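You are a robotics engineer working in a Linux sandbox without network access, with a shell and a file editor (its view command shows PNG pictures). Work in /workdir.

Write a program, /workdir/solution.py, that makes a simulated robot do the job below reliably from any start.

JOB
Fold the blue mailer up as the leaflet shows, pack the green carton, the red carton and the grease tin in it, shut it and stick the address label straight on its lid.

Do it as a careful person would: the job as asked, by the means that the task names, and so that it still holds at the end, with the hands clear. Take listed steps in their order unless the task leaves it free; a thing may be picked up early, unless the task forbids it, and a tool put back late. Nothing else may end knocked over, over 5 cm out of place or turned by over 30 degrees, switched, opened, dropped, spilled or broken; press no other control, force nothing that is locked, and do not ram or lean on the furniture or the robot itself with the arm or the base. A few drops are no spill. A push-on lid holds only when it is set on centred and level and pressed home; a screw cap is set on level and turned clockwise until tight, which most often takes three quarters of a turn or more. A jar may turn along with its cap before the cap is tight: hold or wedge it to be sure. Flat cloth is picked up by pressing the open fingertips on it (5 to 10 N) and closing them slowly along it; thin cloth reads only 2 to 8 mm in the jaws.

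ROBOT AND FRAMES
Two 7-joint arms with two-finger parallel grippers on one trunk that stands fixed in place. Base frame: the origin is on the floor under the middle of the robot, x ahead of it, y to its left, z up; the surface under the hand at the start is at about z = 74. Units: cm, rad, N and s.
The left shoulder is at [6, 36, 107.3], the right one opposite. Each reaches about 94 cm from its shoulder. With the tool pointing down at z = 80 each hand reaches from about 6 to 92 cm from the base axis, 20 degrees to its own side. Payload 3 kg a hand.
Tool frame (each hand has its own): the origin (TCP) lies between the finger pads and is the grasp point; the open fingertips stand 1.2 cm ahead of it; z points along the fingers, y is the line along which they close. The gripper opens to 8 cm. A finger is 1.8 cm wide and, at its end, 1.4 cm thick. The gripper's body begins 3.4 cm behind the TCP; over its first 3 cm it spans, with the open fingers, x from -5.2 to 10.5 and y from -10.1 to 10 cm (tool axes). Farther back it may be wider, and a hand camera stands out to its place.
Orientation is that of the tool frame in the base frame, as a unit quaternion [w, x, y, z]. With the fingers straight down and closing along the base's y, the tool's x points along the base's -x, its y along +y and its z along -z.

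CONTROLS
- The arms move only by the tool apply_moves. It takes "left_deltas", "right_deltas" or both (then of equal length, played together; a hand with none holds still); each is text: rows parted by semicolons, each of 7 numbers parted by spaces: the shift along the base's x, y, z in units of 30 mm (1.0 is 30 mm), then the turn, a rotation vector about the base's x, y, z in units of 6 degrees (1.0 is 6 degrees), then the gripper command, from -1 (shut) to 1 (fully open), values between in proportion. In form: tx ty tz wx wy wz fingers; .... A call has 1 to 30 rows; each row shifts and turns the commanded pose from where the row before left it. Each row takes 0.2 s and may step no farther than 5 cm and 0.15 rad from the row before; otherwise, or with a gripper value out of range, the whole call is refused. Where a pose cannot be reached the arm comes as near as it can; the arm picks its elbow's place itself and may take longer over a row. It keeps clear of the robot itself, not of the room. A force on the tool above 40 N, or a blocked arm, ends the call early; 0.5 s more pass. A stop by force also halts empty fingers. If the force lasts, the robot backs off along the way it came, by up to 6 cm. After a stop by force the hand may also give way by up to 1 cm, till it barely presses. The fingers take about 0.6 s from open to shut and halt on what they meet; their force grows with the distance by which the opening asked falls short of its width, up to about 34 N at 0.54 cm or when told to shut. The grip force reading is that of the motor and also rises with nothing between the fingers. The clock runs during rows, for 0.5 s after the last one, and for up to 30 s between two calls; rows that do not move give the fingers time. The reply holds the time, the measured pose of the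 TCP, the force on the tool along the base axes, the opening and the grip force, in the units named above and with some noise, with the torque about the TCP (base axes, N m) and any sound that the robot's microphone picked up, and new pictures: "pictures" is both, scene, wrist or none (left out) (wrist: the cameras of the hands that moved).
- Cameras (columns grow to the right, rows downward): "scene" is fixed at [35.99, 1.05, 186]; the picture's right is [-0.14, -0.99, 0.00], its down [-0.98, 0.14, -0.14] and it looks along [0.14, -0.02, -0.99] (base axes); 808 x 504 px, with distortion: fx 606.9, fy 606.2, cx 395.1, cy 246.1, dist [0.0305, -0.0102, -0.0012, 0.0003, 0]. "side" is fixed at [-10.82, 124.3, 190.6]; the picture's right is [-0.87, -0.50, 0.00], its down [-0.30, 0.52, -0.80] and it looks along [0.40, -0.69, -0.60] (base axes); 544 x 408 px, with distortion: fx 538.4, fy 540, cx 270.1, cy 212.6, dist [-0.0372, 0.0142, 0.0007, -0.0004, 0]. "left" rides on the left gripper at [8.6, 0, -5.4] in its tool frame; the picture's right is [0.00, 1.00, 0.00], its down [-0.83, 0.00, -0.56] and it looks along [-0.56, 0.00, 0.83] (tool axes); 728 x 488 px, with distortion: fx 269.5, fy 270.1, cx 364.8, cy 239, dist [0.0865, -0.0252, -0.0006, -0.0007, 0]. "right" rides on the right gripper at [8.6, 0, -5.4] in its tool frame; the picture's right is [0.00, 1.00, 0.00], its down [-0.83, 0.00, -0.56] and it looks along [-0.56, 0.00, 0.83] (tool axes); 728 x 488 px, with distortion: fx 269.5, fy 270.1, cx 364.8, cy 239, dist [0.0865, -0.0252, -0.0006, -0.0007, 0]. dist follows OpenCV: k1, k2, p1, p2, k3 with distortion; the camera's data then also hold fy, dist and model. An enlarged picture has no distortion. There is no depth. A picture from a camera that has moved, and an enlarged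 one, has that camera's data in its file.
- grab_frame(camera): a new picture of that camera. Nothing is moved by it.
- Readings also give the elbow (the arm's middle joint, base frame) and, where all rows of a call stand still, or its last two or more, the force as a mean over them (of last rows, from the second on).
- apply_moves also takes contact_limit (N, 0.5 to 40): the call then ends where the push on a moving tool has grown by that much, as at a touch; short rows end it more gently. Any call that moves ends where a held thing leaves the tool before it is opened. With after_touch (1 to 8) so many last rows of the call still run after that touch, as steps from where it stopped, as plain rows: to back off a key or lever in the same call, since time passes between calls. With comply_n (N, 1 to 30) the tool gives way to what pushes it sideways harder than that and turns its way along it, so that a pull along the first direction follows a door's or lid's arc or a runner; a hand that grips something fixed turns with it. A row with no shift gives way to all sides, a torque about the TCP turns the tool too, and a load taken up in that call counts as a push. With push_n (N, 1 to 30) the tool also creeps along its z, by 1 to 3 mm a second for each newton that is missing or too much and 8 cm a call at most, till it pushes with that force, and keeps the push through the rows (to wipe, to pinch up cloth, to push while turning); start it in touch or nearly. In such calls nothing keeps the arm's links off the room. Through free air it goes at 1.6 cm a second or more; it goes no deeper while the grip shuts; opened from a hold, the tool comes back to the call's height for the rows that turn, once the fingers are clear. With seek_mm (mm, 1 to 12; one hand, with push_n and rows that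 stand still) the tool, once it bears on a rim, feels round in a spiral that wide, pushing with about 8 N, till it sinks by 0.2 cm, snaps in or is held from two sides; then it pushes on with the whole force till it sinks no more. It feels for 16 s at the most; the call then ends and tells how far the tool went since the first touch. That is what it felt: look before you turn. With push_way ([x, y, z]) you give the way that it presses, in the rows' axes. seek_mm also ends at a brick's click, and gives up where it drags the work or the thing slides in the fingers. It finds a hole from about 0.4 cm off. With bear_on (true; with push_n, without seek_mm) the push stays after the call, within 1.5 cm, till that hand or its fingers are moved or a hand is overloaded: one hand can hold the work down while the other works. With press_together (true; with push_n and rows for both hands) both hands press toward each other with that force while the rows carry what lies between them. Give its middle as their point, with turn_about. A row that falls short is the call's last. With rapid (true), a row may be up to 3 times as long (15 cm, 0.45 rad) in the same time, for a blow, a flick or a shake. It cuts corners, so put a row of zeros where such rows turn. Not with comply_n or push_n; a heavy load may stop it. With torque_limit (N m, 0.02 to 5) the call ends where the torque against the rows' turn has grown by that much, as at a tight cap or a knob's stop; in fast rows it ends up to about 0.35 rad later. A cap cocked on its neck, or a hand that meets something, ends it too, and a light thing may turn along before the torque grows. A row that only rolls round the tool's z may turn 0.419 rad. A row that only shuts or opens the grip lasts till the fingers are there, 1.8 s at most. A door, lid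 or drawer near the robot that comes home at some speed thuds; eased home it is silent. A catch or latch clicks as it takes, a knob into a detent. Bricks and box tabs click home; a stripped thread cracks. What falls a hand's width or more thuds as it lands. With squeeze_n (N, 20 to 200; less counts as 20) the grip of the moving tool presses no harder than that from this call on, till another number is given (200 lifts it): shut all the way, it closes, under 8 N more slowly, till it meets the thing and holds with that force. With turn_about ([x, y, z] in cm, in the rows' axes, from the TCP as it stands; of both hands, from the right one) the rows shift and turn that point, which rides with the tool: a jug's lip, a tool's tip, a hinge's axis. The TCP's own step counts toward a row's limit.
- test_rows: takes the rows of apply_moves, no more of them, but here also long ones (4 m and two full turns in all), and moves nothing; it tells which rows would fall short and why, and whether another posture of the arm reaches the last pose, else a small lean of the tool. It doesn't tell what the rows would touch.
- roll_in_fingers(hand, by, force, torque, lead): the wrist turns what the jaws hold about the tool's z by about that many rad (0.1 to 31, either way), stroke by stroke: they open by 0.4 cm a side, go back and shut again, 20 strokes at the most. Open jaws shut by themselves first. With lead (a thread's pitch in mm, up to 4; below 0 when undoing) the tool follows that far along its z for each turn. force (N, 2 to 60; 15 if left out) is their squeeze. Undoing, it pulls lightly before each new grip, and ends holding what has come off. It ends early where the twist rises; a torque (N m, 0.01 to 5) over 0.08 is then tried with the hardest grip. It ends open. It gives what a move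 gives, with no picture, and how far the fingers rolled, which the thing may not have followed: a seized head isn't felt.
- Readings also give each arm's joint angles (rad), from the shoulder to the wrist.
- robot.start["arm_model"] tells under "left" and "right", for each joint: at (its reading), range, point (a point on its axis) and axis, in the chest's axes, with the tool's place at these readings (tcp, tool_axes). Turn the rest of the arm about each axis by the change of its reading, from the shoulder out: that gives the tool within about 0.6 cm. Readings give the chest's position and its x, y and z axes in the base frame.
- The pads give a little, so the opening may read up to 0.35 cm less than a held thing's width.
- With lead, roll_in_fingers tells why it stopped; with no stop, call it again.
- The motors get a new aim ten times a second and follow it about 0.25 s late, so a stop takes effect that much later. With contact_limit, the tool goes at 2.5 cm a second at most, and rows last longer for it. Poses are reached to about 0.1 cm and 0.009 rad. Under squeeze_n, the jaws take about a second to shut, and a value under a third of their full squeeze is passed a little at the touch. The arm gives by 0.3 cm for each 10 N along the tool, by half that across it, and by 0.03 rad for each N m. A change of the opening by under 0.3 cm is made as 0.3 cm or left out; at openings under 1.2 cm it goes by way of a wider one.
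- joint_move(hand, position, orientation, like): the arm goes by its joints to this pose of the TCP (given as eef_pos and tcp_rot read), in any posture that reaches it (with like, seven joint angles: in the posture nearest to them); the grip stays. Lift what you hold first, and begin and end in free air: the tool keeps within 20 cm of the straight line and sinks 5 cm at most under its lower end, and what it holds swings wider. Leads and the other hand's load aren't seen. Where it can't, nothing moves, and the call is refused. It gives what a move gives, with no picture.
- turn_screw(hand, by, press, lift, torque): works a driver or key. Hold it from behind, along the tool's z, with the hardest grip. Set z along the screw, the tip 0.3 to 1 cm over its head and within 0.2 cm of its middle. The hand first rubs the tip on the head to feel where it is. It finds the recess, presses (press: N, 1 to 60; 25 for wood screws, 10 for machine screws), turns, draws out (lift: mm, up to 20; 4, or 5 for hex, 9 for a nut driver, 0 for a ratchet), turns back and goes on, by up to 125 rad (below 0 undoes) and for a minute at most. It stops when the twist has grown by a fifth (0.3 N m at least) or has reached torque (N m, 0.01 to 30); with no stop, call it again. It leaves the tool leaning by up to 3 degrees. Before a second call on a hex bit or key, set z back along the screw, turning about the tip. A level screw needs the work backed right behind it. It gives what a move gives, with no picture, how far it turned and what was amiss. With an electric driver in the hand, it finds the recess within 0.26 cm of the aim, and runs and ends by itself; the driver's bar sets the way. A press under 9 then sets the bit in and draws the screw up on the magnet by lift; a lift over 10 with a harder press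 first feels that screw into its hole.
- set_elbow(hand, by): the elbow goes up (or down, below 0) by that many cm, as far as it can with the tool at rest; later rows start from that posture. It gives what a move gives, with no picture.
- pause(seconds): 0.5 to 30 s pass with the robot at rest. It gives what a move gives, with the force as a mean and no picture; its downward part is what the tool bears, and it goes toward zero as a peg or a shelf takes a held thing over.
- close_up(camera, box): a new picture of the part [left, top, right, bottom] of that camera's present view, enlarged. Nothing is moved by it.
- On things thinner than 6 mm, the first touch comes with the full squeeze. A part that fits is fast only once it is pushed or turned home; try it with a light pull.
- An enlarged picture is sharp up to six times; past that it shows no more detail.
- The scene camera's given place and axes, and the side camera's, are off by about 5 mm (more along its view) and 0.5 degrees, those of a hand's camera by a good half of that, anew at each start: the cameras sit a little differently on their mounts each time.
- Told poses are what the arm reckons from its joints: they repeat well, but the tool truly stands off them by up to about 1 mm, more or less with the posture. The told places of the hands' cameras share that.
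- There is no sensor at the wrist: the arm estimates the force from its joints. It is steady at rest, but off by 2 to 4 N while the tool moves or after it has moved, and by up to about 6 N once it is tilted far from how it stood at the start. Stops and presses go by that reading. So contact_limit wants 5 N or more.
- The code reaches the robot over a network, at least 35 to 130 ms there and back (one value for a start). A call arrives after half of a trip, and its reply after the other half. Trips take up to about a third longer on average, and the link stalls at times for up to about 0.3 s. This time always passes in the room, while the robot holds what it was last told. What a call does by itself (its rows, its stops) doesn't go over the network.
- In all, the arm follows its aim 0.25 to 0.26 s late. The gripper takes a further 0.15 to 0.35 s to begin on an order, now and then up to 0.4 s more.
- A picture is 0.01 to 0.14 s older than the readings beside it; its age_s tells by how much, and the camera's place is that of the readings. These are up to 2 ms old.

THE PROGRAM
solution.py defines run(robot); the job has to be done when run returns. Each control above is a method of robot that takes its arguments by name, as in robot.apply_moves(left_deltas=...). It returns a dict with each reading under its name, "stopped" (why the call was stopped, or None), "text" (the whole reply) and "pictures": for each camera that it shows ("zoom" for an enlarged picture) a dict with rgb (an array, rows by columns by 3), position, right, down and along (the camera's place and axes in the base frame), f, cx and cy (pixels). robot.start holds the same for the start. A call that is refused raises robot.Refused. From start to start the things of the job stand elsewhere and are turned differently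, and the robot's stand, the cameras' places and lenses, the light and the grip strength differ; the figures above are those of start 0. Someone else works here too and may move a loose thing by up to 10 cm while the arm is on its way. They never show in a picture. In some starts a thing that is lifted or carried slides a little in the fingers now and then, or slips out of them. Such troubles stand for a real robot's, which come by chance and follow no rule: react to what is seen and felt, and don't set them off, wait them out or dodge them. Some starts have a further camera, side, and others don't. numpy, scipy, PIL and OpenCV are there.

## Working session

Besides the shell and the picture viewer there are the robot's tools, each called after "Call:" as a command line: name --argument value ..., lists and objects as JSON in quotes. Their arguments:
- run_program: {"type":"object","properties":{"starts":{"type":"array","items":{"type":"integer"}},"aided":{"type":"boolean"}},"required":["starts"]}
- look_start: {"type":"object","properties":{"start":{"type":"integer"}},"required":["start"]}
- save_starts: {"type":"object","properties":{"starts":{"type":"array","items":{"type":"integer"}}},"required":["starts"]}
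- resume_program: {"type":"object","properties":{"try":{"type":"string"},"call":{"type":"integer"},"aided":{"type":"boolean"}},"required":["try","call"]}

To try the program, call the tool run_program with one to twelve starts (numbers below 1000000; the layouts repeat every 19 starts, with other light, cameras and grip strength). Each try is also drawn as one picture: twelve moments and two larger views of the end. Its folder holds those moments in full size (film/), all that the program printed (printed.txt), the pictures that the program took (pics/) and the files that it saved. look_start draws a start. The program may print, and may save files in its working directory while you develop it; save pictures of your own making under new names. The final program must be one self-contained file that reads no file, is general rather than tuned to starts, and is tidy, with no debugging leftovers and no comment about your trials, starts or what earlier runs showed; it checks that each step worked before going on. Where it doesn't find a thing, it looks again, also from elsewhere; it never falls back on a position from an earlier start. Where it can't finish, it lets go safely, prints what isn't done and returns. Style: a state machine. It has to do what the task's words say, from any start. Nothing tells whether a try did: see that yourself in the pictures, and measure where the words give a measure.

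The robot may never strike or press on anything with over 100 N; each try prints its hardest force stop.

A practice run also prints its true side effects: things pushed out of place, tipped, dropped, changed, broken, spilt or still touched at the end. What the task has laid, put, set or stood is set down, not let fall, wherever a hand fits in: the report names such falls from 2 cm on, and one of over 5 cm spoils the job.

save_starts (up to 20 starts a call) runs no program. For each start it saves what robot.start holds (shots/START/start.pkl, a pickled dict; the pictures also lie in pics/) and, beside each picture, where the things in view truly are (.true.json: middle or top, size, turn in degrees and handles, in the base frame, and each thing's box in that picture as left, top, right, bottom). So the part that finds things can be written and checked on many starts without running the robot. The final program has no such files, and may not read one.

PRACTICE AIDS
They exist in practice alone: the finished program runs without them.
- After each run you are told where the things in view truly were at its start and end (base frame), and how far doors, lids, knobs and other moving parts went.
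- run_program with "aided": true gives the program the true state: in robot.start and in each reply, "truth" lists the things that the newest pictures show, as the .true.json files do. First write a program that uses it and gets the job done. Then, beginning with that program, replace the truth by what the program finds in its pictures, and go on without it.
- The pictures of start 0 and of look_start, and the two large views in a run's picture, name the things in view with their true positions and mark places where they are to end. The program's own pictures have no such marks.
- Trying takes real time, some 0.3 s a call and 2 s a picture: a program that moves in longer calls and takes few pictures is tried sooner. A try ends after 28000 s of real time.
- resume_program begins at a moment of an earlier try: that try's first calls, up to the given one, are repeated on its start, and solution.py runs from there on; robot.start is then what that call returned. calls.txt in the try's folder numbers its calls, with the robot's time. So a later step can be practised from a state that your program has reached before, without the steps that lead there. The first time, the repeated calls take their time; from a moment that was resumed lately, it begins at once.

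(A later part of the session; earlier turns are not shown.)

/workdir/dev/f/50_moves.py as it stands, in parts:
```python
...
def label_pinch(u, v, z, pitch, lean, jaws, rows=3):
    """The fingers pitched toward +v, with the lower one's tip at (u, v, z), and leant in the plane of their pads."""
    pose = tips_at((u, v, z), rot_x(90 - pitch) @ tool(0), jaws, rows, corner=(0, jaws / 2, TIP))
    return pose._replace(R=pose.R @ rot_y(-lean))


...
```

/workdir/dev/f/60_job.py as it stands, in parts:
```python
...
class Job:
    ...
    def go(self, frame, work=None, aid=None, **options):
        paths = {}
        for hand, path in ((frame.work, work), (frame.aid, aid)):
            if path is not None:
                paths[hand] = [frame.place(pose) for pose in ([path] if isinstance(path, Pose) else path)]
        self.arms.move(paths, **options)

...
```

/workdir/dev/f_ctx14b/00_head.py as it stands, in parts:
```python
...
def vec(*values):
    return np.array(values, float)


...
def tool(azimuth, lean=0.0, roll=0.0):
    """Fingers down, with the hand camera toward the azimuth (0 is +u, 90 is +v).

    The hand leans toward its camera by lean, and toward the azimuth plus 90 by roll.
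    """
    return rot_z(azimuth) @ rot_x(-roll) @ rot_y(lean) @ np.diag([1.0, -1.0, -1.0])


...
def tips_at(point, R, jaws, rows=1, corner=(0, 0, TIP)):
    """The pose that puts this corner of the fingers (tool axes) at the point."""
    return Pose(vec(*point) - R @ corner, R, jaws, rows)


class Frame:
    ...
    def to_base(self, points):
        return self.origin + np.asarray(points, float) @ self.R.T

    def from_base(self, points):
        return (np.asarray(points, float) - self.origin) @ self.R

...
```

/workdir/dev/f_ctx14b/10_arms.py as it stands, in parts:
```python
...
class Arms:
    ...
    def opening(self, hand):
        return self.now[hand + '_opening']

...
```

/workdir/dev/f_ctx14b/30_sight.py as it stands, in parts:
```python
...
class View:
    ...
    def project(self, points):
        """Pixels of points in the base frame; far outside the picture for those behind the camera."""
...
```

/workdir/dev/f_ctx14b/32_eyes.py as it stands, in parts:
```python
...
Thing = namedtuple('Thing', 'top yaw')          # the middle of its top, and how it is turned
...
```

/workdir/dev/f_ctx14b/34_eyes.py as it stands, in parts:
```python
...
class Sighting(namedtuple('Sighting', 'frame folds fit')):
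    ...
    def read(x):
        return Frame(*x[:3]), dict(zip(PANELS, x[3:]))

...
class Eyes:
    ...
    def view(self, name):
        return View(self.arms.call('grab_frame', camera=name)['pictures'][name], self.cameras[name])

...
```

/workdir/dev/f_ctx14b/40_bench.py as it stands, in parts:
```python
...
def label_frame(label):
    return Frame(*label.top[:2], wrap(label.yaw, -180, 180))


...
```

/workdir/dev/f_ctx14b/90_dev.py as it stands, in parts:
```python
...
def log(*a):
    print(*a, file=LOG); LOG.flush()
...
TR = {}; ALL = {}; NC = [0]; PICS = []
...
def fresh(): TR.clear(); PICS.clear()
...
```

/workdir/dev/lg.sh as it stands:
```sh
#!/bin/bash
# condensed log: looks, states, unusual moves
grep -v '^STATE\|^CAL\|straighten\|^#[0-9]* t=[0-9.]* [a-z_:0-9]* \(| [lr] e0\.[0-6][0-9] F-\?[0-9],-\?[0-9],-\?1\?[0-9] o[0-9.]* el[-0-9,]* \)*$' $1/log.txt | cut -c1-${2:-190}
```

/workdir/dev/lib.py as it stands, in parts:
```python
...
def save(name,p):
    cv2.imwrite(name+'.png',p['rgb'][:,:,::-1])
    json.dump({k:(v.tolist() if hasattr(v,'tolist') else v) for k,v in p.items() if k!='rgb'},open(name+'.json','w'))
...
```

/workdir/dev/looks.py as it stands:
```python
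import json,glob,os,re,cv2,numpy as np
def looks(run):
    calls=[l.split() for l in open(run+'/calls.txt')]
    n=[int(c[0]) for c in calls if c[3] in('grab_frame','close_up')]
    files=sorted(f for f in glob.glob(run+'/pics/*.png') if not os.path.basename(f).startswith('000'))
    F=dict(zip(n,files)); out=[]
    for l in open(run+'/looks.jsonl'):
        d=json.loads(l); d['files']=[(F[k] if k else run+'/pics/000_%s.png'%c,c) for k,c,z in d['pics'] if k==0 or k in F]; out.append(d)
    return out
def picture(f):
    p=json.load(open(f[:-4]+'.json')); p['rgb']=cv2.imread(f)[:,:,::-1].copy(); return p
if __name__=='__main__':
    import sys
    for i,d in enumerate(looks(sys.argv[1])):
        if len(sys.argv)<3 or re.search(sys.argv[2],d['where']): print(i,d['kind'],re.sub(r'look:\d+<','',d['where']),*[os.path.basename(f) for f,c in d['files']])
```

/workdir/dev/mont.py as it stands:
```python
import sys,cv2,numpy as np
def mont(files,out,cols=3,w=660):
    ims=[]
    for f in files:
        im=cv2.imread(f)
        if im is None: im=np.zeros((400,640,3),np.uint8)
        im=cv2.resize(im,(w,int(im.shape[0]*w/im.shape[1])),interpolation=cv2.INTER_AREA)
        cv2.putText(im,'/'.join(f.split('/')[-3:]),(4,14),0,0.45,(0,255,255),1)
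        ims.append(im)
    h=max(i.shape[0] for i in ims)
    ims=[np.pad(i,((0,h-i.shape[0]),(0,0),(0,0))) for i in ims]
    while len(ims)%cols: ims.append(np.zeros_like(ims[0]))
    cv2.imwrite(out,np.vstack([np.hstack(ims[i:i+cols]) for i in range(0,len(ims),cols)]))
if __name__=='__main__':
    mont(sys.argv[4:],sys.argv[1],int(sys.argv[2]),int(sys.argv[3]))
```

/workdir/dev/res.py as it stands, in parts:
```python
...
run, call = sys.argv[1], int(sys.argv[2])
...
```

View /workdir/v/m1.png

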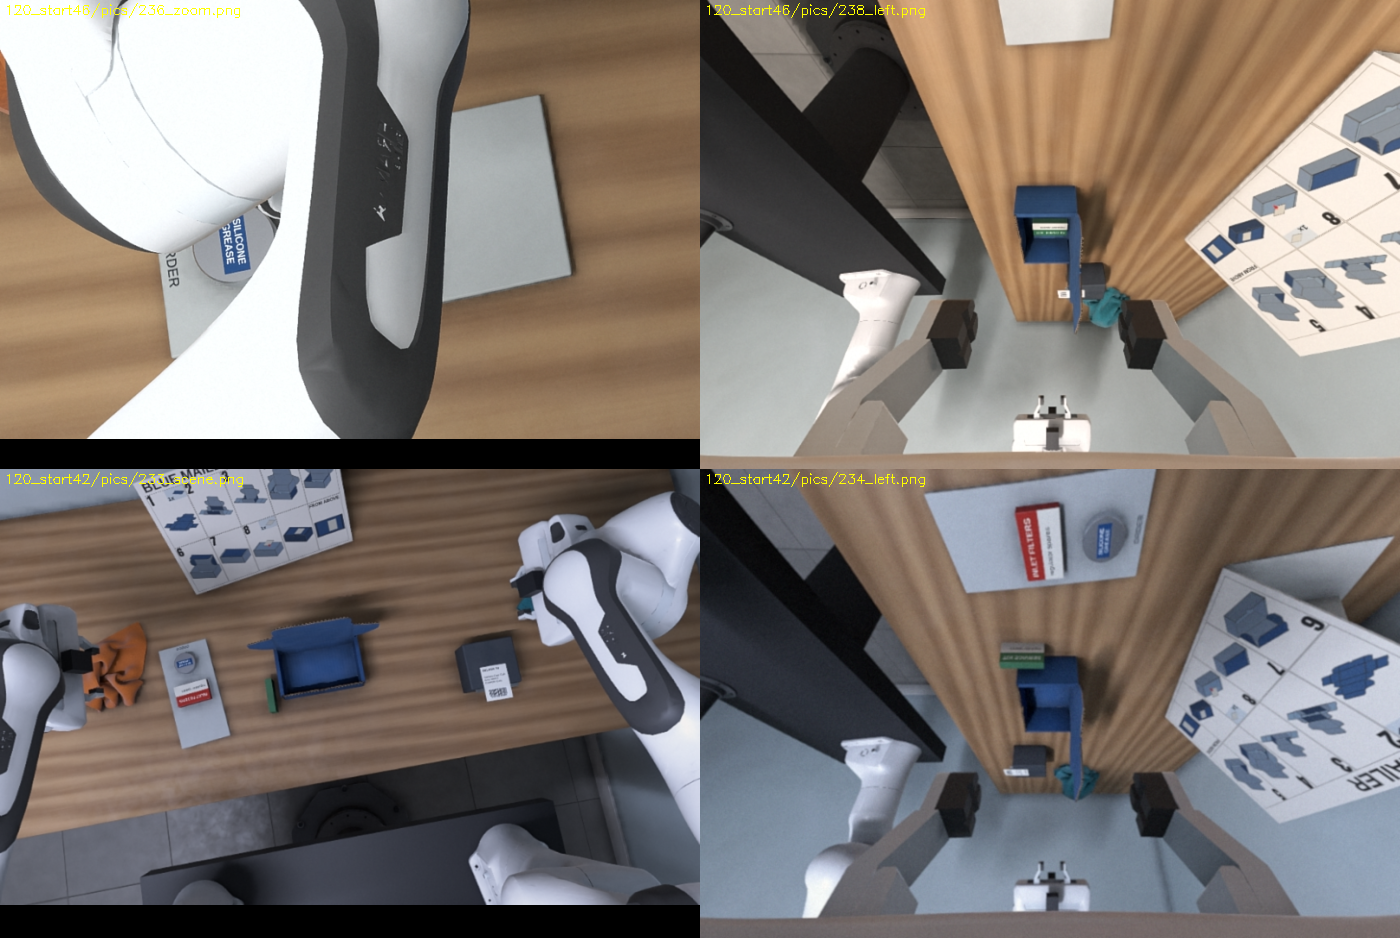

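```bash
cd /workdir; ls -d runs/*_start* | while read r; do [ -f $r/log.txt ] && grep -q '== place' $r/log.txt && echo $r; done | wc -l; for r in runs/*_start*; do [ -f $r/log.txt ] && grep -q 'TROUBLE the \(green\|red\|grease\).*\(slipped\|not in\)' $r/log.txt && { echo "-- $r"; grep -v '^STATE\|^CAL' $r/log.txt | grep -A22 'TROUBLE the \(green\|red\|grease\).*\(slipped\|not in\)' | grep 'TROUBLE\|FIND' | head -3 | cut -c1-150; }; done; echo; dev/lg.sh runs/120_start55 170 | sed -n '/== take_label/,$p' | head -40
```

```text
37
-- runs/104_start34
TROUBLE the red carton has slipped out of the left hand
      FIND red carton 3 None ([50.8, 14.6, 74.8], 180.0, 0)
      FIND red carton 5 (array([50.78, 14.64, 75.74]), np.float64(-180.3)) ([50.8, 14.6, 74.8], 180.0, 0)
-- runs/105_start21
TROUBLE the grease tin has slipped out of the left hand
      FIND grease tin 3 None ([49.3, 18.7, 74.8], -106.0, 0)
      FIND grease tin 5 None ([49.3, 18.7, 74.8], -106.0, 0)
-- runs/105_start25
TROUBLE the grease tin has slipped out of the left hand
      FIND grease tin 3 (array([64.8 , 42.7 , 76.55]), np.float64(-68.0)) ([64.9, 42.8, 75.6], -67.0, 0)
      FIND grease tin 2 (array([64.85, 42.76, 76.42]), np.float64(-67.4)) ([64.9, 42.8, 75.6], -67.0, 0)
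-- runs/120_start42
TROUBLE the green carton has slipped out of the left hand
      FIND green carton 3 None ([52.5, 12.5, 76.5], 180.0, 90)
      FIND green carton 5 None ([52.5, 12.5, 76.5], 180.0, 90)
-- runs/120_start55
TROUBLE the grease tin is not in the left hand
      FIND grease tin 3 (array([51.25, 42.25, 76.4 ]), 90) ([51.1, 42.1, 75.6], -97.0, 0)
      FIND grease tin 2 (array([51. , 42. , 76.4]), 75) ([51.1, 42.1, 75.6], -97.0, 0)

== take_label call 349
      FIND address label 3 (array([ 50.02, -26.1 ,  81.65]), np.float64(-120.8)) ([50.1, -26.1, 81.5], -121.0, 0)
      FIND address label 2 (array([ 50.04, -25.95,  81.66]), np.float64(-120.5)) ([50.1, -26.1, 81.5], -121.0, 0)
      FIND address label 2 (array([ 50.03, -26.07,  81.64]), np.float64(-120.6)) ([50.1, -26.1, 81.5], -121.0, 0)
TROUBLE the label is not in the right hand
== recover call 359
      LOOK stand_back:1286<recover:1816 [56.27, 0.46, -91.22] d=0.02 s=0.85 ERR=0.07 | 
== take_label call 368
      FIND address label 3 (array([ 51.52, -27.02,  81.67]), np.float64(-118.6)) ([51.6, -27.0, 81.6], -118.0, 2)
      FIND address label 2 (array([ 51.54, -26.87,  81.68]), np.float64(-118.4)) ([51.6, -27.0, 81.6], -118.0, 2)
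      FIND address label 2 (array([ 51.5 , -27.01,  81.69]), np.float64(-118.6)) ([51.6, -27.0, 81.6], -118.0, 2)
TROUBLE the label is not in the right hand
== recover call 378
      LOOK stand_back:1286<recover:1816 [56.27, 0.45, -91.23] d=0.01 s=0.86 ERR=0.08 | 
== take_label call 387
      FIND address label 3 (array([ 51.56, -27.05,  81.65]), np.float64(-118.6)) ([51.7, -27.0, 81.5], -118.0, 0)
      FIND address label 2 (array([ 51.59, -26.87,  81.71]), np.float64(-118.3)) ([51.7, -27.0, 81.5], -118.0, 0)
      FIND address label 2 (array([ 51.56, -27.01,  81.62]), np.float64(-118.6)) ([51.7, -27.0, 81.5], -118.0, 0)
TROUBLE the label is not in the right hand
== recover call 397
      LOOK stand_back:1286<recover:1816 [56.26, 0.45, -91.2] d=0.02 s=0.87 ERR=0.09 | 
== take_label call 405
      FIND address label 3 None ([72.5, -39.0, 74.4], -102.0, 4)
      FIND address label 5 (array([ 71.9 , -36.17,  81.33]), np.float64(-99.2)) ([72.5, -39.0, 74.4], -102.0, 4)
      FIND address label 2 None ([72.5, -39.0, 74.4], -102.0, 4)
TROUBLE the label is not where it was
== recover call 419
      LOOK stand_back:1286<recover:1816 [56.26, 0.46, -91.22] d=0.01 s=0.86 ERR=0.08 | 
== take_label call 427
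      FIND address label 3 None ([72.5, -39.0, 74.4], -102.0, 4)
      FIND address label 5 (array([ 71.92, -36.16,  81.34]), np.float64(-99.3)) ([72.5, -39.0, 74.4], -102.0, 4)
      FIND address label 2 None ([72.5, -39.0, 74.4], -102.0, 4)
TROUBLE the label is not where it was
== recover call 441
      LOOK stand_back:1286<recover:1816 [56.26, 0.49, -91.24] d=0.04 s=0.87 ERR=0.07 | 
== take_label call 449
      FIND address label 3 None ([72.5, -39.0, 74.4], -102.0, 4)
      FIND address label 5 (array([ 68.66, -21.71,  81.52]), np.float64(-97.3)) ([72.5, -39.0, 74.4], -102.0, 4)
      FIND address label 2 None ([72.5, -39.0, 74.4], -102.0, 4)
TROUBLE the label is not where it was
```

```bash
cd /workdir; grep -v '^STATE\|^CAL' runs/120_start55/log.txt | sed -n '/== take_label/,$p' | head -44 | cut -c1-150 | grep -v 'FIND\|LOOK\|withdraw\|stand_back'; grep -v '^STATE\|^CAL' runs/105_start36/log.txt | sed -n '/== take_label/,$p' | head -14 | cut -c1-150; python3 dev/looks.py runs/120_start55 take_label | head -7
```

```text
== take_label call 349
#353 t=677 take_label:1738 | r e0.04 F0,-1,-1 o2.99 el21,-30 
#356 t=680 take_label:1740 | r e0.05 F0,0,-1 o4.47 el14,-33 
#359 t=686 take_label:1742 | r e0.07 F1,-1,-1 o0.00 el18,-31 
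TROUBLE the label is not in the right hand
== recover call 359
#364 t=696 joint_move | r e0.05 F0,-1,1 o2.00 el12,-37 
   straighten right [ 1.31 -0.35 -1.37  2.13  0.04  1.11 -1.63] [-0.09 -0.05 -0.07  2.12  0.41  1.17 -1.91]
== take_label call 368
#372 t=700 take_label:1738 | r e0.12 F2,-1,0 o2.99 el23,-31 
#375 t=706 take_label:1740 | r e0.09 F2,-1,0 o4.49 el13,-66 
#378 t=712 take_label:1742 | r e0.20 F-3,2,0 o1.33 el14,-66 
TROUBLE the label is not in the right hand
== recover call 378
#383 t=723 joint_move | r e0.03 F-1,1,-1 o3.31 el12,-36 
   straighten right [-1.62  0.96  1.77  2.09 -0.58  1.27 -1.17] [-0.29 -0.05  0.13  2.12  0.42  1.18 -1.92]
== take_label call 387
#391 t=728 take_label:1738 | r e0.04 F1,-1,-1 o3.02 el23,-33 
#394 t=730 take_label:1740 | r e0.04 F2,0,0 o4.52 el15,-34 
#397 t=736 take_label:1742 | r e0.12 F-2,1,0 o1.16 el20,-33 
TROUBLE the label is not in the right hand
== recover call 397
== take_label call 319
      FIND address label 3 (array([ 50.09, -26.12,  81.54]), np.float64(-120.6)) ([50.1, -26.1, 81.5], -121.0, 0)
#323 t=663 take_label:1697 | r e0.10 F1,0,2 o2.95 el20,-27 
      FIND address label 2 (array([ 50.09, -26.08,  81.63]), np.float64(-120.5)) ([50.1, -26.1, 81.5], -121.0, 0)
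#326 t=666 take_label:1699 | r e0.10 F2,1,2 o2.95 el14,-32 
      FIND address label 2 (array([ 50.06, -26.1 ,  81.57]), np.float64(-120.7)) ([50.1, -26.1, 81.5], -121.0, 0)
#329 t=672 take_label:1701 | r e0.06 F1,1,1 o0.04 el17,-29 
#330 t=675 take_label:1705 | r e0.09 F1,1,-2 o0.04 el13,-35 
== stick_label call 330
#331 t=678 approach:1253 | r e0.07 F0,1,-2 o0.04 el15,-20 
      LOOK approach:1254<stick_label:1723 [56.94, 0.16, -90.45] d=0.15 s=0.82 ERR=0.14 | 
#335 t=682 stick_label:1724 | l e0.08 F2,0,2 o2.48 el34,28 
      HELD [ 0.49 -0.21 -0.47  3.15] (array([-0.11,  0.12,  3.22]), -90.0, 40)
#337 t=684 stick_label:1727 | l e0.06 F1,-1,0 o2.48 el34,28 
53 find take_label:1731 389_zoom.png 390_left.png 391_right.png 392_zoom.png 393_left.png 394_right.png
54 find follow_label:1751<take_label:1739 397_zoom.png 398_right.png
55 find follow_label:1751<take_label:1741 400_zoom.png 401_right.png
57 find take_label:1731 409_zoom.png 410_left.png 411_right.png 412_zoom.png 413_left.png 414_right.png
58 find follow_label:1751<take_label:1739 416_zoom.png 417_right.png
59 find follow_label:1751<take_label:1741 419_zoom.png 420_right.png
61 find take_label:1731 429_zoom.png 430_left.png 431_right.png 432_zoom.png 433_left.png 434_right.png
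```

```bash
cd /workdir; cat > dev/c5.py <<'EOF'
def custom(job):
    arms = job.arms; feeder = label_frame(Thing(vec(50.04, -25.95, 81.66), -120.5))
    def pinch(v, z, jaws, rows): return label_pinch(0, v, z, 58, 0, jaws, rows)
    eye = feeder.to_base((-17, -3, 11)); 
    job.go(feeder, aid=[tips_at((-30, -3, 25), tool(180, 20), 8), tips_at((-17, -3, 8), tool(180, 35), 8)])
    def S(n):
        fresh(); from PIL import Image
        v = job.eyes.view('left'); c = v.project(feeder.to_base((0, -2, 7.5))).astype(int)
        im = arms.call('close_up', camera='left', box=[int(c[0]-90), int(max(c[1]-70,0)), int(c[0]+90), int(c[1]+50)])['pictures']['zoom']['rgb']
        Image.fromarray(im).save(n + '.png'); t = TR.get('address label'); log('S', n, t and (feeder.from_base(t['centre']), t['yaw'], t['tilt']), arms.opening('right'))
    for i, p in enumerate([pinch(-4.8, 8, 4.5, 2), pinch(-4.5, 5.8, 4.5, 2), pinch(-3.1, 5.8, 4.5, 4), pinch(-2.85, 6.6, 3.6, 4), pinch(-2.55, 7.6, 2.6, 4), pinch(-2.15, 8.1, 1.5, 4), pinch(-2.15, 8.1, 0, 5)]):
        job.go(feeder, p)
        if i: S('s%d' % i)
    job.to_do = []
EOF
python3 dev/res.py runs/120_start55 358 dev/c5.py; grep -n 'address label' -A12 start0/pics/000_scene.true.json 2>/dev/null | head -30; grep '"address label"' runs/120_start55/looks.jsonl | tail -1 | python3 -c "
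import sys,json
r=json.loads(sys.stdin.read()); print(r['truth'].get('address label')); print(r['truth'].get('label feeder'))"
```

```text
take_label 349 [56.27, 0.46, -91.25]
{'name': 'address label', 'centre': [72.5, -39.0, 74.4], 'size': [6.0, 8.0, 0.0], 'yaw': -102.0, 'tilt': 4, 'foot_top_z': [74.0, 74.7]}
{'name': 'label feeder', 'centre': [53.9, -28.3, 77.7], 'size': [12.0, 11.8, 7.5], 'yaw': -121.0, 'tilt': 0, 'foot_top_z': [74.0, 81.5]}
```

Call:
resume_program --try "runs/120_start55" --call 358 --aided true

```text
start 55: the program ran to its end; ended at 698 s after 22 calls; force stops 0; side effects: order label is still touched; picture: runs/121_start55/film.png
truly, at the start (base frame, cm): blue mailer middle [46.3, 6.4, 74.1], turned -72.0 degrees; green carton middle [61.0, 40.8, 75.6], turned -96.0 degrees; blue mailer inside top [46.6, 6.5, 74.3], turned -72.0 degrees; red carton middle [53.3, 41.6, 75.6], turned -96.0 degrees; grease tin middle [45.7, 42.4, 75.6], turned -96.0 degrees; address label middle [50.1, -26.1, 81.5], turned -121.0 degrees; order board middle [53.1, 41.6, 74.4], turned -96.0 degrees; blue mailer right front ear middle [41.3, -7.8, 74.1], turned to -0.0 degrees (shut 90.0, open 0.0); blue mailer right outer wall middle [50.3, -6.3, 74.1], turned to -0.0 degrees (shut 90.0, open 0.0); blue mailer front wall middle [37.6, 3.6, 74.1], turned to 0.0 degrees (shut 90.0, open 0.0); blue mailer right wall top middle [51.4, -9.9, 74.1], turned to 0.0 degrees (shut 90.0, open 0.0); blue mailer left inner wall middle [40.0, 26.2, 74.1], turned to 0.0 degrees (shut 90.0, open 0.0); blue mailer right inner wall middle [52.5, -13.5, 74.1], turned to 0.0 degrees (shut 90.0, open 0.0); blue mailer left wall top middle [41.1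, 22.7, 74.1], turned to 0.0 degrees (shut 90.0, open 0.0); blue mailer left back ear middle [51.2, 20.5, 74.1], turned to 0.0 degrees (shut 90.0, open 0.0); blue mailer right back ear middle [58.4, -2.4, 74.1], turned to 0.0 degrees (shut 90.0, open 0.0)
truly, at the end (base frame, cm): blue mailer middle [56.3, 0.5, 74.1], turned -91.0 degrees; green carton middle [56.9, -2.5, 75.1], turned -3.0 degrees; red carton middle [57.1, 3.5, 75.1], turned -2.0 degrees; grease tin middle [56.1, 0.6, 76.7], turned 82.0 degrees; address label middle [50.0, -26.0, 82.8], turned -121.0 degrees; blue mailer right wall top middle [56.2, -9.0, 81.1], turned to 82.0 degrees (shut 90.0, open 0.0); blue mailer right lid wing middle [56.3, -8.1, 78.3], turned to 92.9 degrees (shut 90.0, open 0.0); blue mailer right inner wall middle [56.2, -8.6, 77.7], turned to 97.3 degrees (shut 90.0, open 0.0); blue mailer right outer wall middle [56.1, -9.3, 77.6], turned to 89.7 degrees (shut 90.0, open 0.0); blue mailer right front ear middle [53.0, -8.9, 77.5], turned to 89.5 degrees (shut 90.0, open 0.0); label feeder middle [53.8, -28.3, 77.7], turned -120.0 degrees; blue mailer lid middle [56.4, 0.5, 80.8], turned to 91.5 degrees (shut 90.0, open 0.0); blue mailer back wall middle [61.9, 0.4, 77.6], turned to 90.9 degrees (shut 90.0, open 0.0); blue mailer tuck flap middle [51.0, 0.6, 77.5], turned to 88.1 degrees (shut 90.0, open 0.0); blue mailer front wall middle [50.6, 0.6, 77.6], turned to 89.4 degrees (shut 90.0, open 0.0); blue mailer left lid wing middle [56.7, 9.0, 78.3], turned to 93.7 degrees (shut 90.0, open 0.0)
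truly, parts that move: blue mailer right front ear turns from 90 (shut) to 0 (open) degrees: -0 at the start, -22.8 to 130.7 on the way, 89.5 at the end; blue mailer right outer wall turns from 90 (shut) to 0 (open) degrees: -0 at the start, -0 to 90.3 on the way, 89.7 at the end; blue mailer front wall turns from 90 (shut) to 0 (open) degrees: 0 at the start, 0 to 144.8 on the way, 89.4 at the end; blue mailer right wall top turns from 90 (shut) to 0 (open) degrees: 0 at the start, 0 to 98.1 on the way, 82 at the end; blue mailer left inner wall turns from 90 (shut) to 0 (open) degrees: 0 at the start, 0 to 105.9 on the way, 96.7 at the end; blue mailer right inner wall turns from 90 (shut) to 0 (open) degrees: 0 at the start, 0 to 107.2 on the way, 97.3 at the end; blue mailer left wall top turns from 90 (shut) to 0 (open) degrees: 0 at the start, -0.5 to 97.5 on the way, 82.6 at the end; blue mailer left back ear turns from 90 (shut) to 0 (open) degrees: 0 at the start, -2.8 to 139.8 on the way, 89.5 at the end
```

```bash
cd /workdir; grep '^S \|Trace\|Error\|REF' runs/121_start55/log.txt | cut -c1-150; python3 dev/mont.py v/m1.png 3 480 runs/121_start55/s?.png
```

```text
S s1 (array([0.1 , 0.13, 7.5 ]), -121.0, 0) 4.47
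S s2 (array([0.1 , 0.13, 7.5 ]), -121.0, 0) 4.47
S s3 (array([0.1 , 0.13, 7.9 ]), -121.0, 0) 3.57
S s4 (array([0.08, 0.35, 8.3 ]), -121.0, 0) 2.58
S s5 (array([0.08, 0.35, 8.7 ]), -121.0, 20) 1.48
S s6 (array([ 0.06, -0.01,  8.8 ]), -121.0, 6) 0.03
```

View /workdir/v/m1.png

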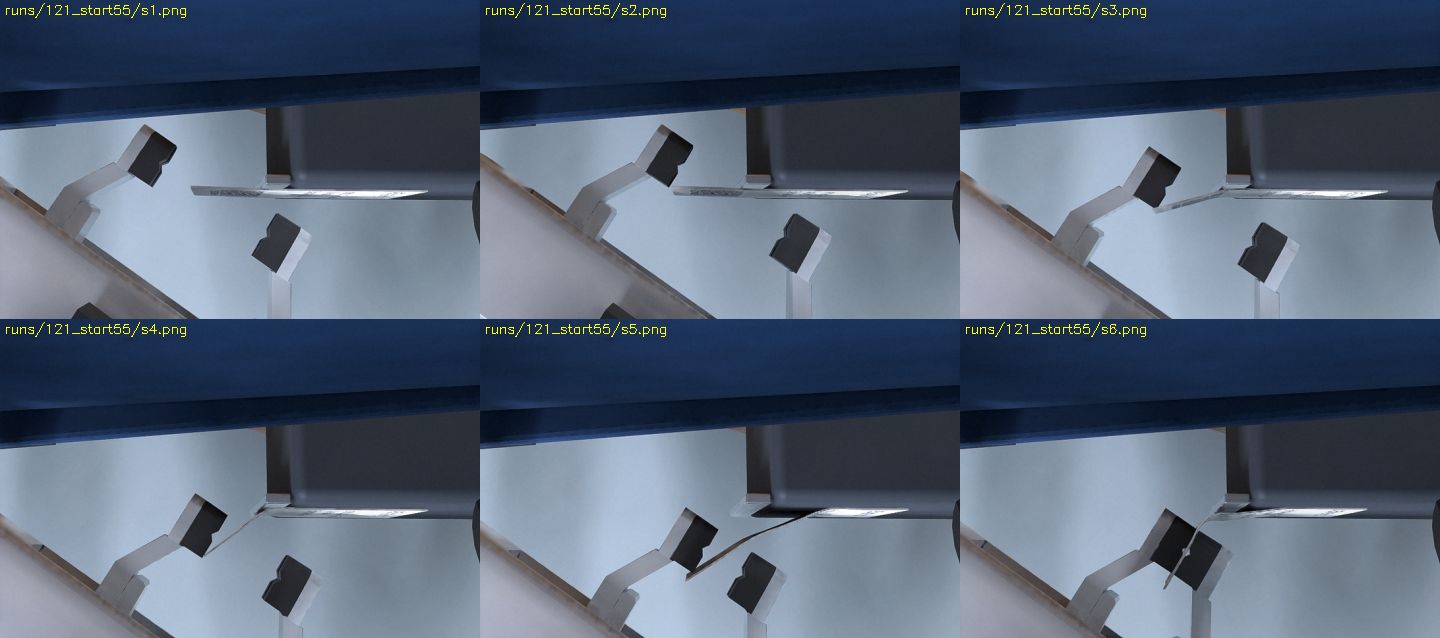

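```bash
cd /workdir; cat > dev/c5.py <<'EOF'
def custom(job):
    arms = job.arms; feeder = label_frame(Thing(vec(50.04, -25.95, 81.66), -120.5))
    def pinch(v, z, jaws, rows): return label_pinch(0, v, z, 58, 0, jaws, rows)
    job.go(feeder, aid=[tips_at((-30, -3, 25), tool(180, 20), 8), tips_at((-17, -3, 8), tool(180, 35), 8)])
    def S(n):
        fresh(); from PIL import Image
        v = job.eyes.view('left'); c = v.project(feeder.to_base((0, -2, 7.5))).astype(int)
        im = arms.call('close_up', camera='left', box=[int(c[0]-90), int(max(c[1]-70,0)), int(c[0]+90), int(c[1]+50)])['pictures']['zoom']['rgb']
        Image.fromarray(im[::-1].copy()).save(n + '.png'); t = TR.get('address label'); log('S', n, t and (feeder.from_base(t['centre']), t['yaw'], t['tilt']), arms.opening('right'))
    job.go(feeder, [pinch(-4.8, 8, 4.5, 2), pinch(-4.5, 5.8, 4.5, 2), pinch(-3.1, 5.8, 4.5, 4), pinch(-2.85, 6.6, 3.6, 4), pinch(-2.55, 7.6, 2.6, 4), pinch(-2.15, 8.1, 1.5, 4), pinch(-2.15, 8.1, 0, 5)])
    S('s')
    job.to_do = []
EOF
python3 dev/res.py runs/120_start55 358 dev/c5.py; grep -h -A12 '== take_label' runs/1[012]*_start*/log.txt | grep 'take_label:.* o0\.\|take_label:.* o1\.' | awk '{print $8}' | tr '\n' ' '; grep -h HELD runs/1[12]0_start*/log.txt
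```

```text
take_label 349 [56.27, 0.46, -91.25]
o0.03 o0.03 o0.00 o0.00 o0.00 o0.00 o0.00 o0.03 o0.03 o0.02 o0.02 o0.04 o0.04 o0.04 o0.04 o0.04 o0.04 o0.03 o0.03 o0.00 o0.90 o0.03 o0.03 o0.03 o0.03 o0.04 o0.04 o0.06 o0.03 o0.04 o0.04 o0.03 o0.03 o0.04 o0.04 o0.03 o0.03 o0.04 o0.04 o0.03 o0.03 o0.03 o0.03 o0.04 o0.04 o0.04 o0.03 o0.04 o0.04 o0.03 o0.03 o0.03 o0.03 o0.03 o0.03 o0.03 o0.03 o0.03 o0.03 o0.00 o1.33 o1.16 o0.04 o0.04       HELD [1.66 0.21 0.05 4.17] (array([0.17, 0.31, 3.78]), -90.0, 41)
      HELD [35.32 -0.   -0.03  3.88] (array([-0.01,  0.15,  3.67]), -93.0, 54)
      HELD [-0.1   0.07 -0.65  3.89] (array([-0.03,  0.22,  2.98]), -88.0, 40)
      HELD [ 0.78  0.12 -0.06  3.56] (array([0.04, 0.18, 3.73]), -86.0, 40)
      HELD [1.82 0.14 0.04 4.53] (array([0.13, 0.33, 3.71]), -89.0, 40)
      HELD [-0.45  0.15 -0.05  3.55] (array([0.25, 0.34, 3.6 ]), -89.0, 40)
      HELD [0.36 0.11 0.05 3.69] (array([0.06, 0.29, 3.69]), -92.0, 40)
      HELD [ 0.25  0.11 -0.07  4.05] (array([0.09, 0.24, 3.57]), -90.0, 39)
      HELD [ 0.82  0.28 -0.08  4.26] (array([0.23, 0.28, 3.61]), -90.0, 40)
      HELD [ 0.51  0.04 -0.1   4.06] (array([0.08, 0.29, 3.55]), -89.0, 44)
      HELD [-0.29 -0.14  0.18  4.04] (array([-0.14,  0.29,  3.88]), -91.0, 40)
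      HELD [ 0.37  0.05 -0.23  3.76] (array([0.04, 0.23, 3.48]), -90.0, 40)
      HELD [-0.   -0.17 -0.1   3.79] (array([-0.07,  0.33,  3.48]), -88.0, 40)
      HELD [0.45 0.24 0.01 4.33] (array([0.26, 0.21, 3.76]), -90.0, 40)
      HELD [-0.03  0.02 -0.19  3.63] (array([0.03, 0.17, 3.54]), -89.0, 40)
      HELD [ 0.56  0.04 -0.61  4.23] (array([0.03, 0.31, 2.95]), -89.0, 40)
```

Call:
resume_program --try "runs/120_start55" --call 358 --aided true

```text
start 55: the program ran to its end; ended at 692 s after 6 calls; force stops 0; side effects: order label is still touched; picture: runs/122_start55/film.png
truly, at the start (base frame, cm): blue mailer middle [46.3, 6.4, 74.1], turned -72.0 degrees; green carton middle [61.0, 40.8, 75.6], turned -96.0 degrees; blue mailer inside top [46.6, 6.5, 74.3], turned -72.0 degrees; red carton middle [53.3, 41.6, 75.6], turned -96.0 degrees; grease tin middle [45.7, 42.4, 75.6], turned -96.0 degrees; address label middle [50.1, -26.1, 81.5], turned -121.0 degrees; order board middle [53.1, 41.6, 74.4], turned -96.0 degrees; blue mailer right front ear middle [41.3, -7.8, 74.1], turned to -0.0 degrees (shut 90.0, open 0.0); blue mailer right outer wall middle [50.3, -6.3, 74.1], turned to -0.0 degrees (shut 90.0, open 0.0); blue mailer front wall middle [37.6, 3.6, 74.1], turned to 0.0 degrees (shut 90.0, open 0.0); blue mailer right wall top middle [51.4, -9.9, 74.1], turned to 0.0 degrees (shut 90.0, open 0.0); blue mailer left inner wall middle [40.0, 26.2, 74.1], turned to 0.0 degrees (shut 90.0, open 0.0); blue mailer right inner wall middle [52.5, -13.5, 74.1], turned to 0.0 degrees (shut 90.0, open 0.0); blue mailer left wall top middle [41.1, 22.7, 74.1], turned to 0.0 degrees (shut 90.0, open 0.0); blue mailer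 left back ear middle [51.2, 20.5, 74.1], turned to 0.0 degrees (shut 90.0, open 0.0); blue mailer right back ear middle [58.4, -2.4, 74.1], turned to 0.0 degrees (shut 90.0, open 0.0)
truly, at the end (base frame, cm): address label middle [50.4, -26.3, 82.7], turned -121.0 degrees; blue mailer right wall top middle [56.2, -9.0, 81.1], turned to 82.0 degrees (shut 90.0, open 0.0); blue mailer right lid wing middle [56.3, -8.1, 78.3], turned to 92.9 degrees (shut 90.0, open 0.0); blue mailer right inner wall middle [56.2, -8.6, 77.7], turned to 97.3 degrees (shut 90.0, open 0.0); blue mailer right outer wall middle [56.1, -9.3, 77.6], turned to 89.7 degrees (shut 90.0, open 0.0); blue mailer right front ear middle [53.0, -8.9, 77.5], turned to 89.5 degrees (shut 90.0, open 0.0); label feeder middle [53.8, -28.3, 77.7], turned -121.0 degrees; blue mailer lid middle [56.4, 0.5, 80.8], turned to 91.5 degrees (shut 90.0, open 0.0); blue mailer back wall middle [61.9, 0.4, 77.6], turned to 90.9 degrees (shut 90.0, open 0.0); blue mailer front wall middle [50.6, 0.6, 77.6], turned to 89.4 degrees (shut 90.0, open 0.0); blue mailer left wall top middle [56.5, 10.0, 81.1], turned to 82.6 degrees (shut 90.0, open 0.0); blue mailer left inner wall middle [56.5, 9.7, 77.7], turned to 96.7 degrees (shut 90.0, open 0.0); blue mailer left outer wall middle [56.5, 10.4, 77.6], turned to 89.6 degrees (shut 90.0, open 0.0); teal swim shirt middle [73.7, -52.9, 77.2], its own corners (two of the hem, then the upper outer ends) [[81.6, -52.4, 74.1], [74.4, -53.3, 74.1], [68.8, -43.1, 74.1], [79.2, -60.6, 74.1]], the middle of its top edge [65.3, -50.7, 74.5], 21% lying open
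truly, parts that move: blue mailer right front ear turns from 90 (shut) to 0 (open) degrees: -0 at the start, -0 to 89.5 on the way, 89.5 at the end; blue mailer right outer wall turns from 90 (shut) to 0 (open) degrees: -0 at the start, -0 to 89.7 on the way, 89.7 at the end; blue mailer front wall turns from 90 (shut) to 0 (open) degrees: 0 at the start, 0 to 89.4 on the way, 89.4 at the end; blue mailer right wall top turns from 90 (shut) to 0 (open) degrees: 0 at the start, 0 to 82 on the way, 82 at the end; blue mailer left inner wall turns from 90 (shut) to 0 (open) degrees: 0 at the start, 0 to 96.7 on the way, 96.7 at the end; blue mailer right inner wall turns from 90 (shut) to 0 (open) degrees: 0 at the start, 0 to 97.3 on the way, 97.3 at the end; blue mailer left wall top turns from 90 (shut) to 0 (open) degrees: 0 at the start, 0 to 82.6 on the way, 82.6 at the end; blue mailer left back ear turns from 90 (shut) to 0 (open) degrees: 0 at the start, 0 to 0 on the way, 0 at the end
```

```bash
cd /workdir; grep '^S \|Trace\|Error\|REF' runs/122_start55/log.txt | cut -c1-150; python3 dev/mont.py v/m1.png 1 700 runs/122_start55/s.png
```

```text
S s (array([0.12, 0.49, 8.7 ]), -121.0, 2) 0.03
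```

View /workdir/v/m1.png

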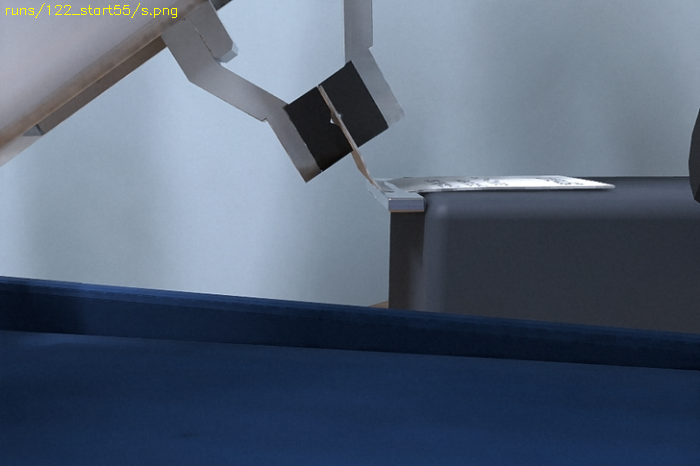

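```bash
cd /workdir; cat > dev/c5.py <<'EOF'
def custom(job):
    arms = job.arms; feeder = label_frame(Thing(vec(50.04, -25.95, 81.66), -120.5))
    def pinch(v, z, jaws, rows): return label_pinch(0, v, z, 58, 0, jaws, rows)
    job.go(feeder, aid=[tips_at((-30, -3, 25), tool(180, 20), 8), tips_at((-17, -3, 8), tool(180, 35), 8)])
    def S(n):
        fresh(); from PIL import Image
        v = job.eyes.view('left'); c = v.project(feeder.to_base((0, -2, 7.5))).astype(int)
        im = arms.call('close_up', camera='left', box=[int(c[0]-70), int(max(c[1]-50,0)), int(c[0]+90), int(c[1]+50)])['pictures']['zoom']['rgb']
        Image.fromarray(im[::-1].copy()).save(n + '.png'); t = TR.get('address label'); log('S', n, t and (feeder.from_base(t['centre']), t['yaw'], t['tilt']), arms.opening('right'))
    job.go(feeder, [pinch(-4.8, 8, 5.5, 2), pinch(-4.5, 5.2, 5.5, 2), pinch(-2.5, 5.2, 5.5, 4)]); S('s0')
    for i, p in enumerate([pinch(-2.5, 6, 4.5, 4), pinch(-2.5, 6.75, 3.6, 4), pinch(-2.35, 7.45, 2.6, 4), pinch(-2.15, 8.1, 1.5, 4), pinch(-2.15, 8.1, 0, 5)]):
        job.go(feeder, p); S('s%d' % (i + 1))
    job.to_do = []
EOF
python3 dev/res.py runs/120_start55 358 dev/c5.py
```

```text
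take_label 349 [56.27, 0.46, -91.25]
```

Call:
resume_program --try "runs/120_start55" --call 358 --aided true

```text
start 55: the program ran to its end; ended at 698 s after 21 calls; force stops 0; side effects: order label is still touched; picture: runs/123_start55/film.png
truly, at the start (base frame, cm): blue mailer middle [46.3, 6.4, 74.1], turned -72.0 degrees; green carton middle [61.0, 40.8, 75.6], turned -96.0 degrees; blue mailer inside top [46.6, 6.5, 74.3], turned -72.0 degrees; red carton middle [53.3, 41.6, 75.6], turned -96.0 degrees; grease tin middle [45.7, 42.4, 75.6], turned -96.0 degrees; address label middle [50.1, -26.1, 81.5], turned -121.0 degrees; order board middle [53.1, 41.6, 74.4], turned -96.0 degrees; blue mailer right front ear middle [41.3, -7.8, 74.1], turned to -0.0 degrees (shut 90.0, open 0.0); blue mailer right outer wall middle [50.3, -6.3, 74.1], turned to -0.0 degrees (shut 90.0, open 0.0); blue mailer front wall middle [37.6, 3.6, 74.1], turned to 0.0 degrees (shut 90.0, open 0.0); blue mailer right wall top middle [51.4, -9.9, 74.1], turned to 0.0 degrees (shut 90.0, open 0.0); blue mailer left inner wall middle [40.0, 26.2, 74.1], turned to 0.0 degrees (shut 90.0, open 0.0); blue mailer right inner wall middle [52.5, -13.5, 74.1], turned to 0.0 degrees (shut 90.0, open 0.0); blue mailer left wall top middle [41.1, 22.7, 74.1], turned to 0.0 degrees (shut 90.0, open 0.0); blue mailer left back ear middle [51.2, 20.5, 74.1], turned to 0.0 degrees (shut 90.0, open 0.0); blue mailer right back ear middle [58.4, -2.4, 74.1], turned to 0.0 degrees (shut 90.0, open 0.0)
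truly, at the end (base frame, cm): address label middle [50.0, -26.0, 82.8], turned -121.0 degrees; blue mailer right wall top middle [56.2, -9.0, 81.1], turned to 82.0 degrees (shut 90.0, open 0.0); blue mailer right lid wing middle [56.3, -8.1, 78.3], turned to 92.9 degrees (shut 90.0, open 0.0); blue mailer right inner wall middle [56.2, -8.6, 77.7], turned to 97.3 degrees (shut 90.0, open 0.0); blue mailer right outer wall middle [56.1, -9.3, 77.6], turned to 89.7 degrees (shut 90.0, open 0.0); blue mailer right front ear middle [53.0, -8.9, 77.5], turned to 89.5 degrees (shut 90.0, open 0.0); label feeder middle [53.7, -28.3, 77.7], turned -120.0 degrees; blue mailer lid middle [56.4, 0.5, 80.8], turned to 91.5 degrees (shut 90.0, open 0.0); blue mailer back wall middle [61.9, 0.4, 77.6], turned to 90.9 degrees (shut 90.0, open 0.0); blue mailer front wall middle [50.6, 0.6, 77.6], turned to 89.4 degrees (shut 90.0, open 0.0); blue mailer left wall top middle [56.5, 10.0, 81.1], turned to 82.6 degrees (shut 90.0, open 0.0); blue mailer left inner wall middle [56.5, 9.7, 77.7], turned to 96.7 degrees (shut 90.0, open 0.0); blue mailer left outer wall middle [56.5, 10.4, 77.6], turned to 89.6 degrees (shut 90.0, open 0.0); teal swim shirt middle [73.7, -52.9, 77.2], its own corners (two of the hem, then the upper outer ends) [[81.6, -52.4, 74.1], [74.4, -53.3, 74.1], [68.8, -43.1, 74.1], [79.2, -60.6, 74.1]], the middle of its top edge [65.3, -50.7, 74.5], 21% lying open
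truly, parts that move: blue mailer right front ear turns from 90 (shut) to 0 (open) degrees: -0 at the start, -0 to 89.5 on the way, 89.5 at the end; blue mailer right outer wall turns from 90 (shut) to 0 (open) degrees: -0 at the start, -0 to 89.7 on the way, 89.7 at the end; blue mailer front wall turns from 90 (shut) to 0 (open) degrees: 0 at the start, 0 to 89.4 on the way, 89.4 at the end; blue mailer right wall top turns from 90 (shut) to 0 (open) degrees: 0 at the start, 0 to 82 on the way, 82 at the end; blue mailer left inner wall turns from 90 (shut) to 0 (open) degrees: 0 at the start, 0 to 96.7 on the way, 96.7 at the end; blue mailer right inner wall turns from 90 (shut) to 0 (open) degrees: 0 at the start, 0 to 97.3 on the way, 97.3 at the end; blue mailer left wall top turns from 90 (shut) to 0 (open) degrees: 0 at the start, 0 to 82.6 on the way, 82.6 at the end; blue mailer left back ear turns from 90 (shut) to 0 (open) degrees: 0 at the start, 0 to 0 on the way, 0 at the end
```

```bash
cd /workdir; grep '^S \|Trace\|Error\|REF' runs/123_start55/log.txt | cut -c1-150; python3 dev/mont.py v/m1.png 3 480 runs/123_start55/s?.png
```

```text
S s0 (array([0.1 , 0.13, 7.5 ]), -121.0, 0) 5.48
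S s1 (array([0.1 , 0.13, 7.6 ]), -121.0, 0) 4.47
S s2 (array([0.05, 0.21, 8.  ]), -121.0, 0) 3.57
S s3 (array([0.08, 0.35, 8.3 ]), -121.0, 0) 2.58
S s4 (array([0.08, 0.35, 8.7 ]), -121.0, 20) 1.48
S s5 (array([ 0.06, -0.01,  8.8 ]), -121.0, 5) 0.06
```

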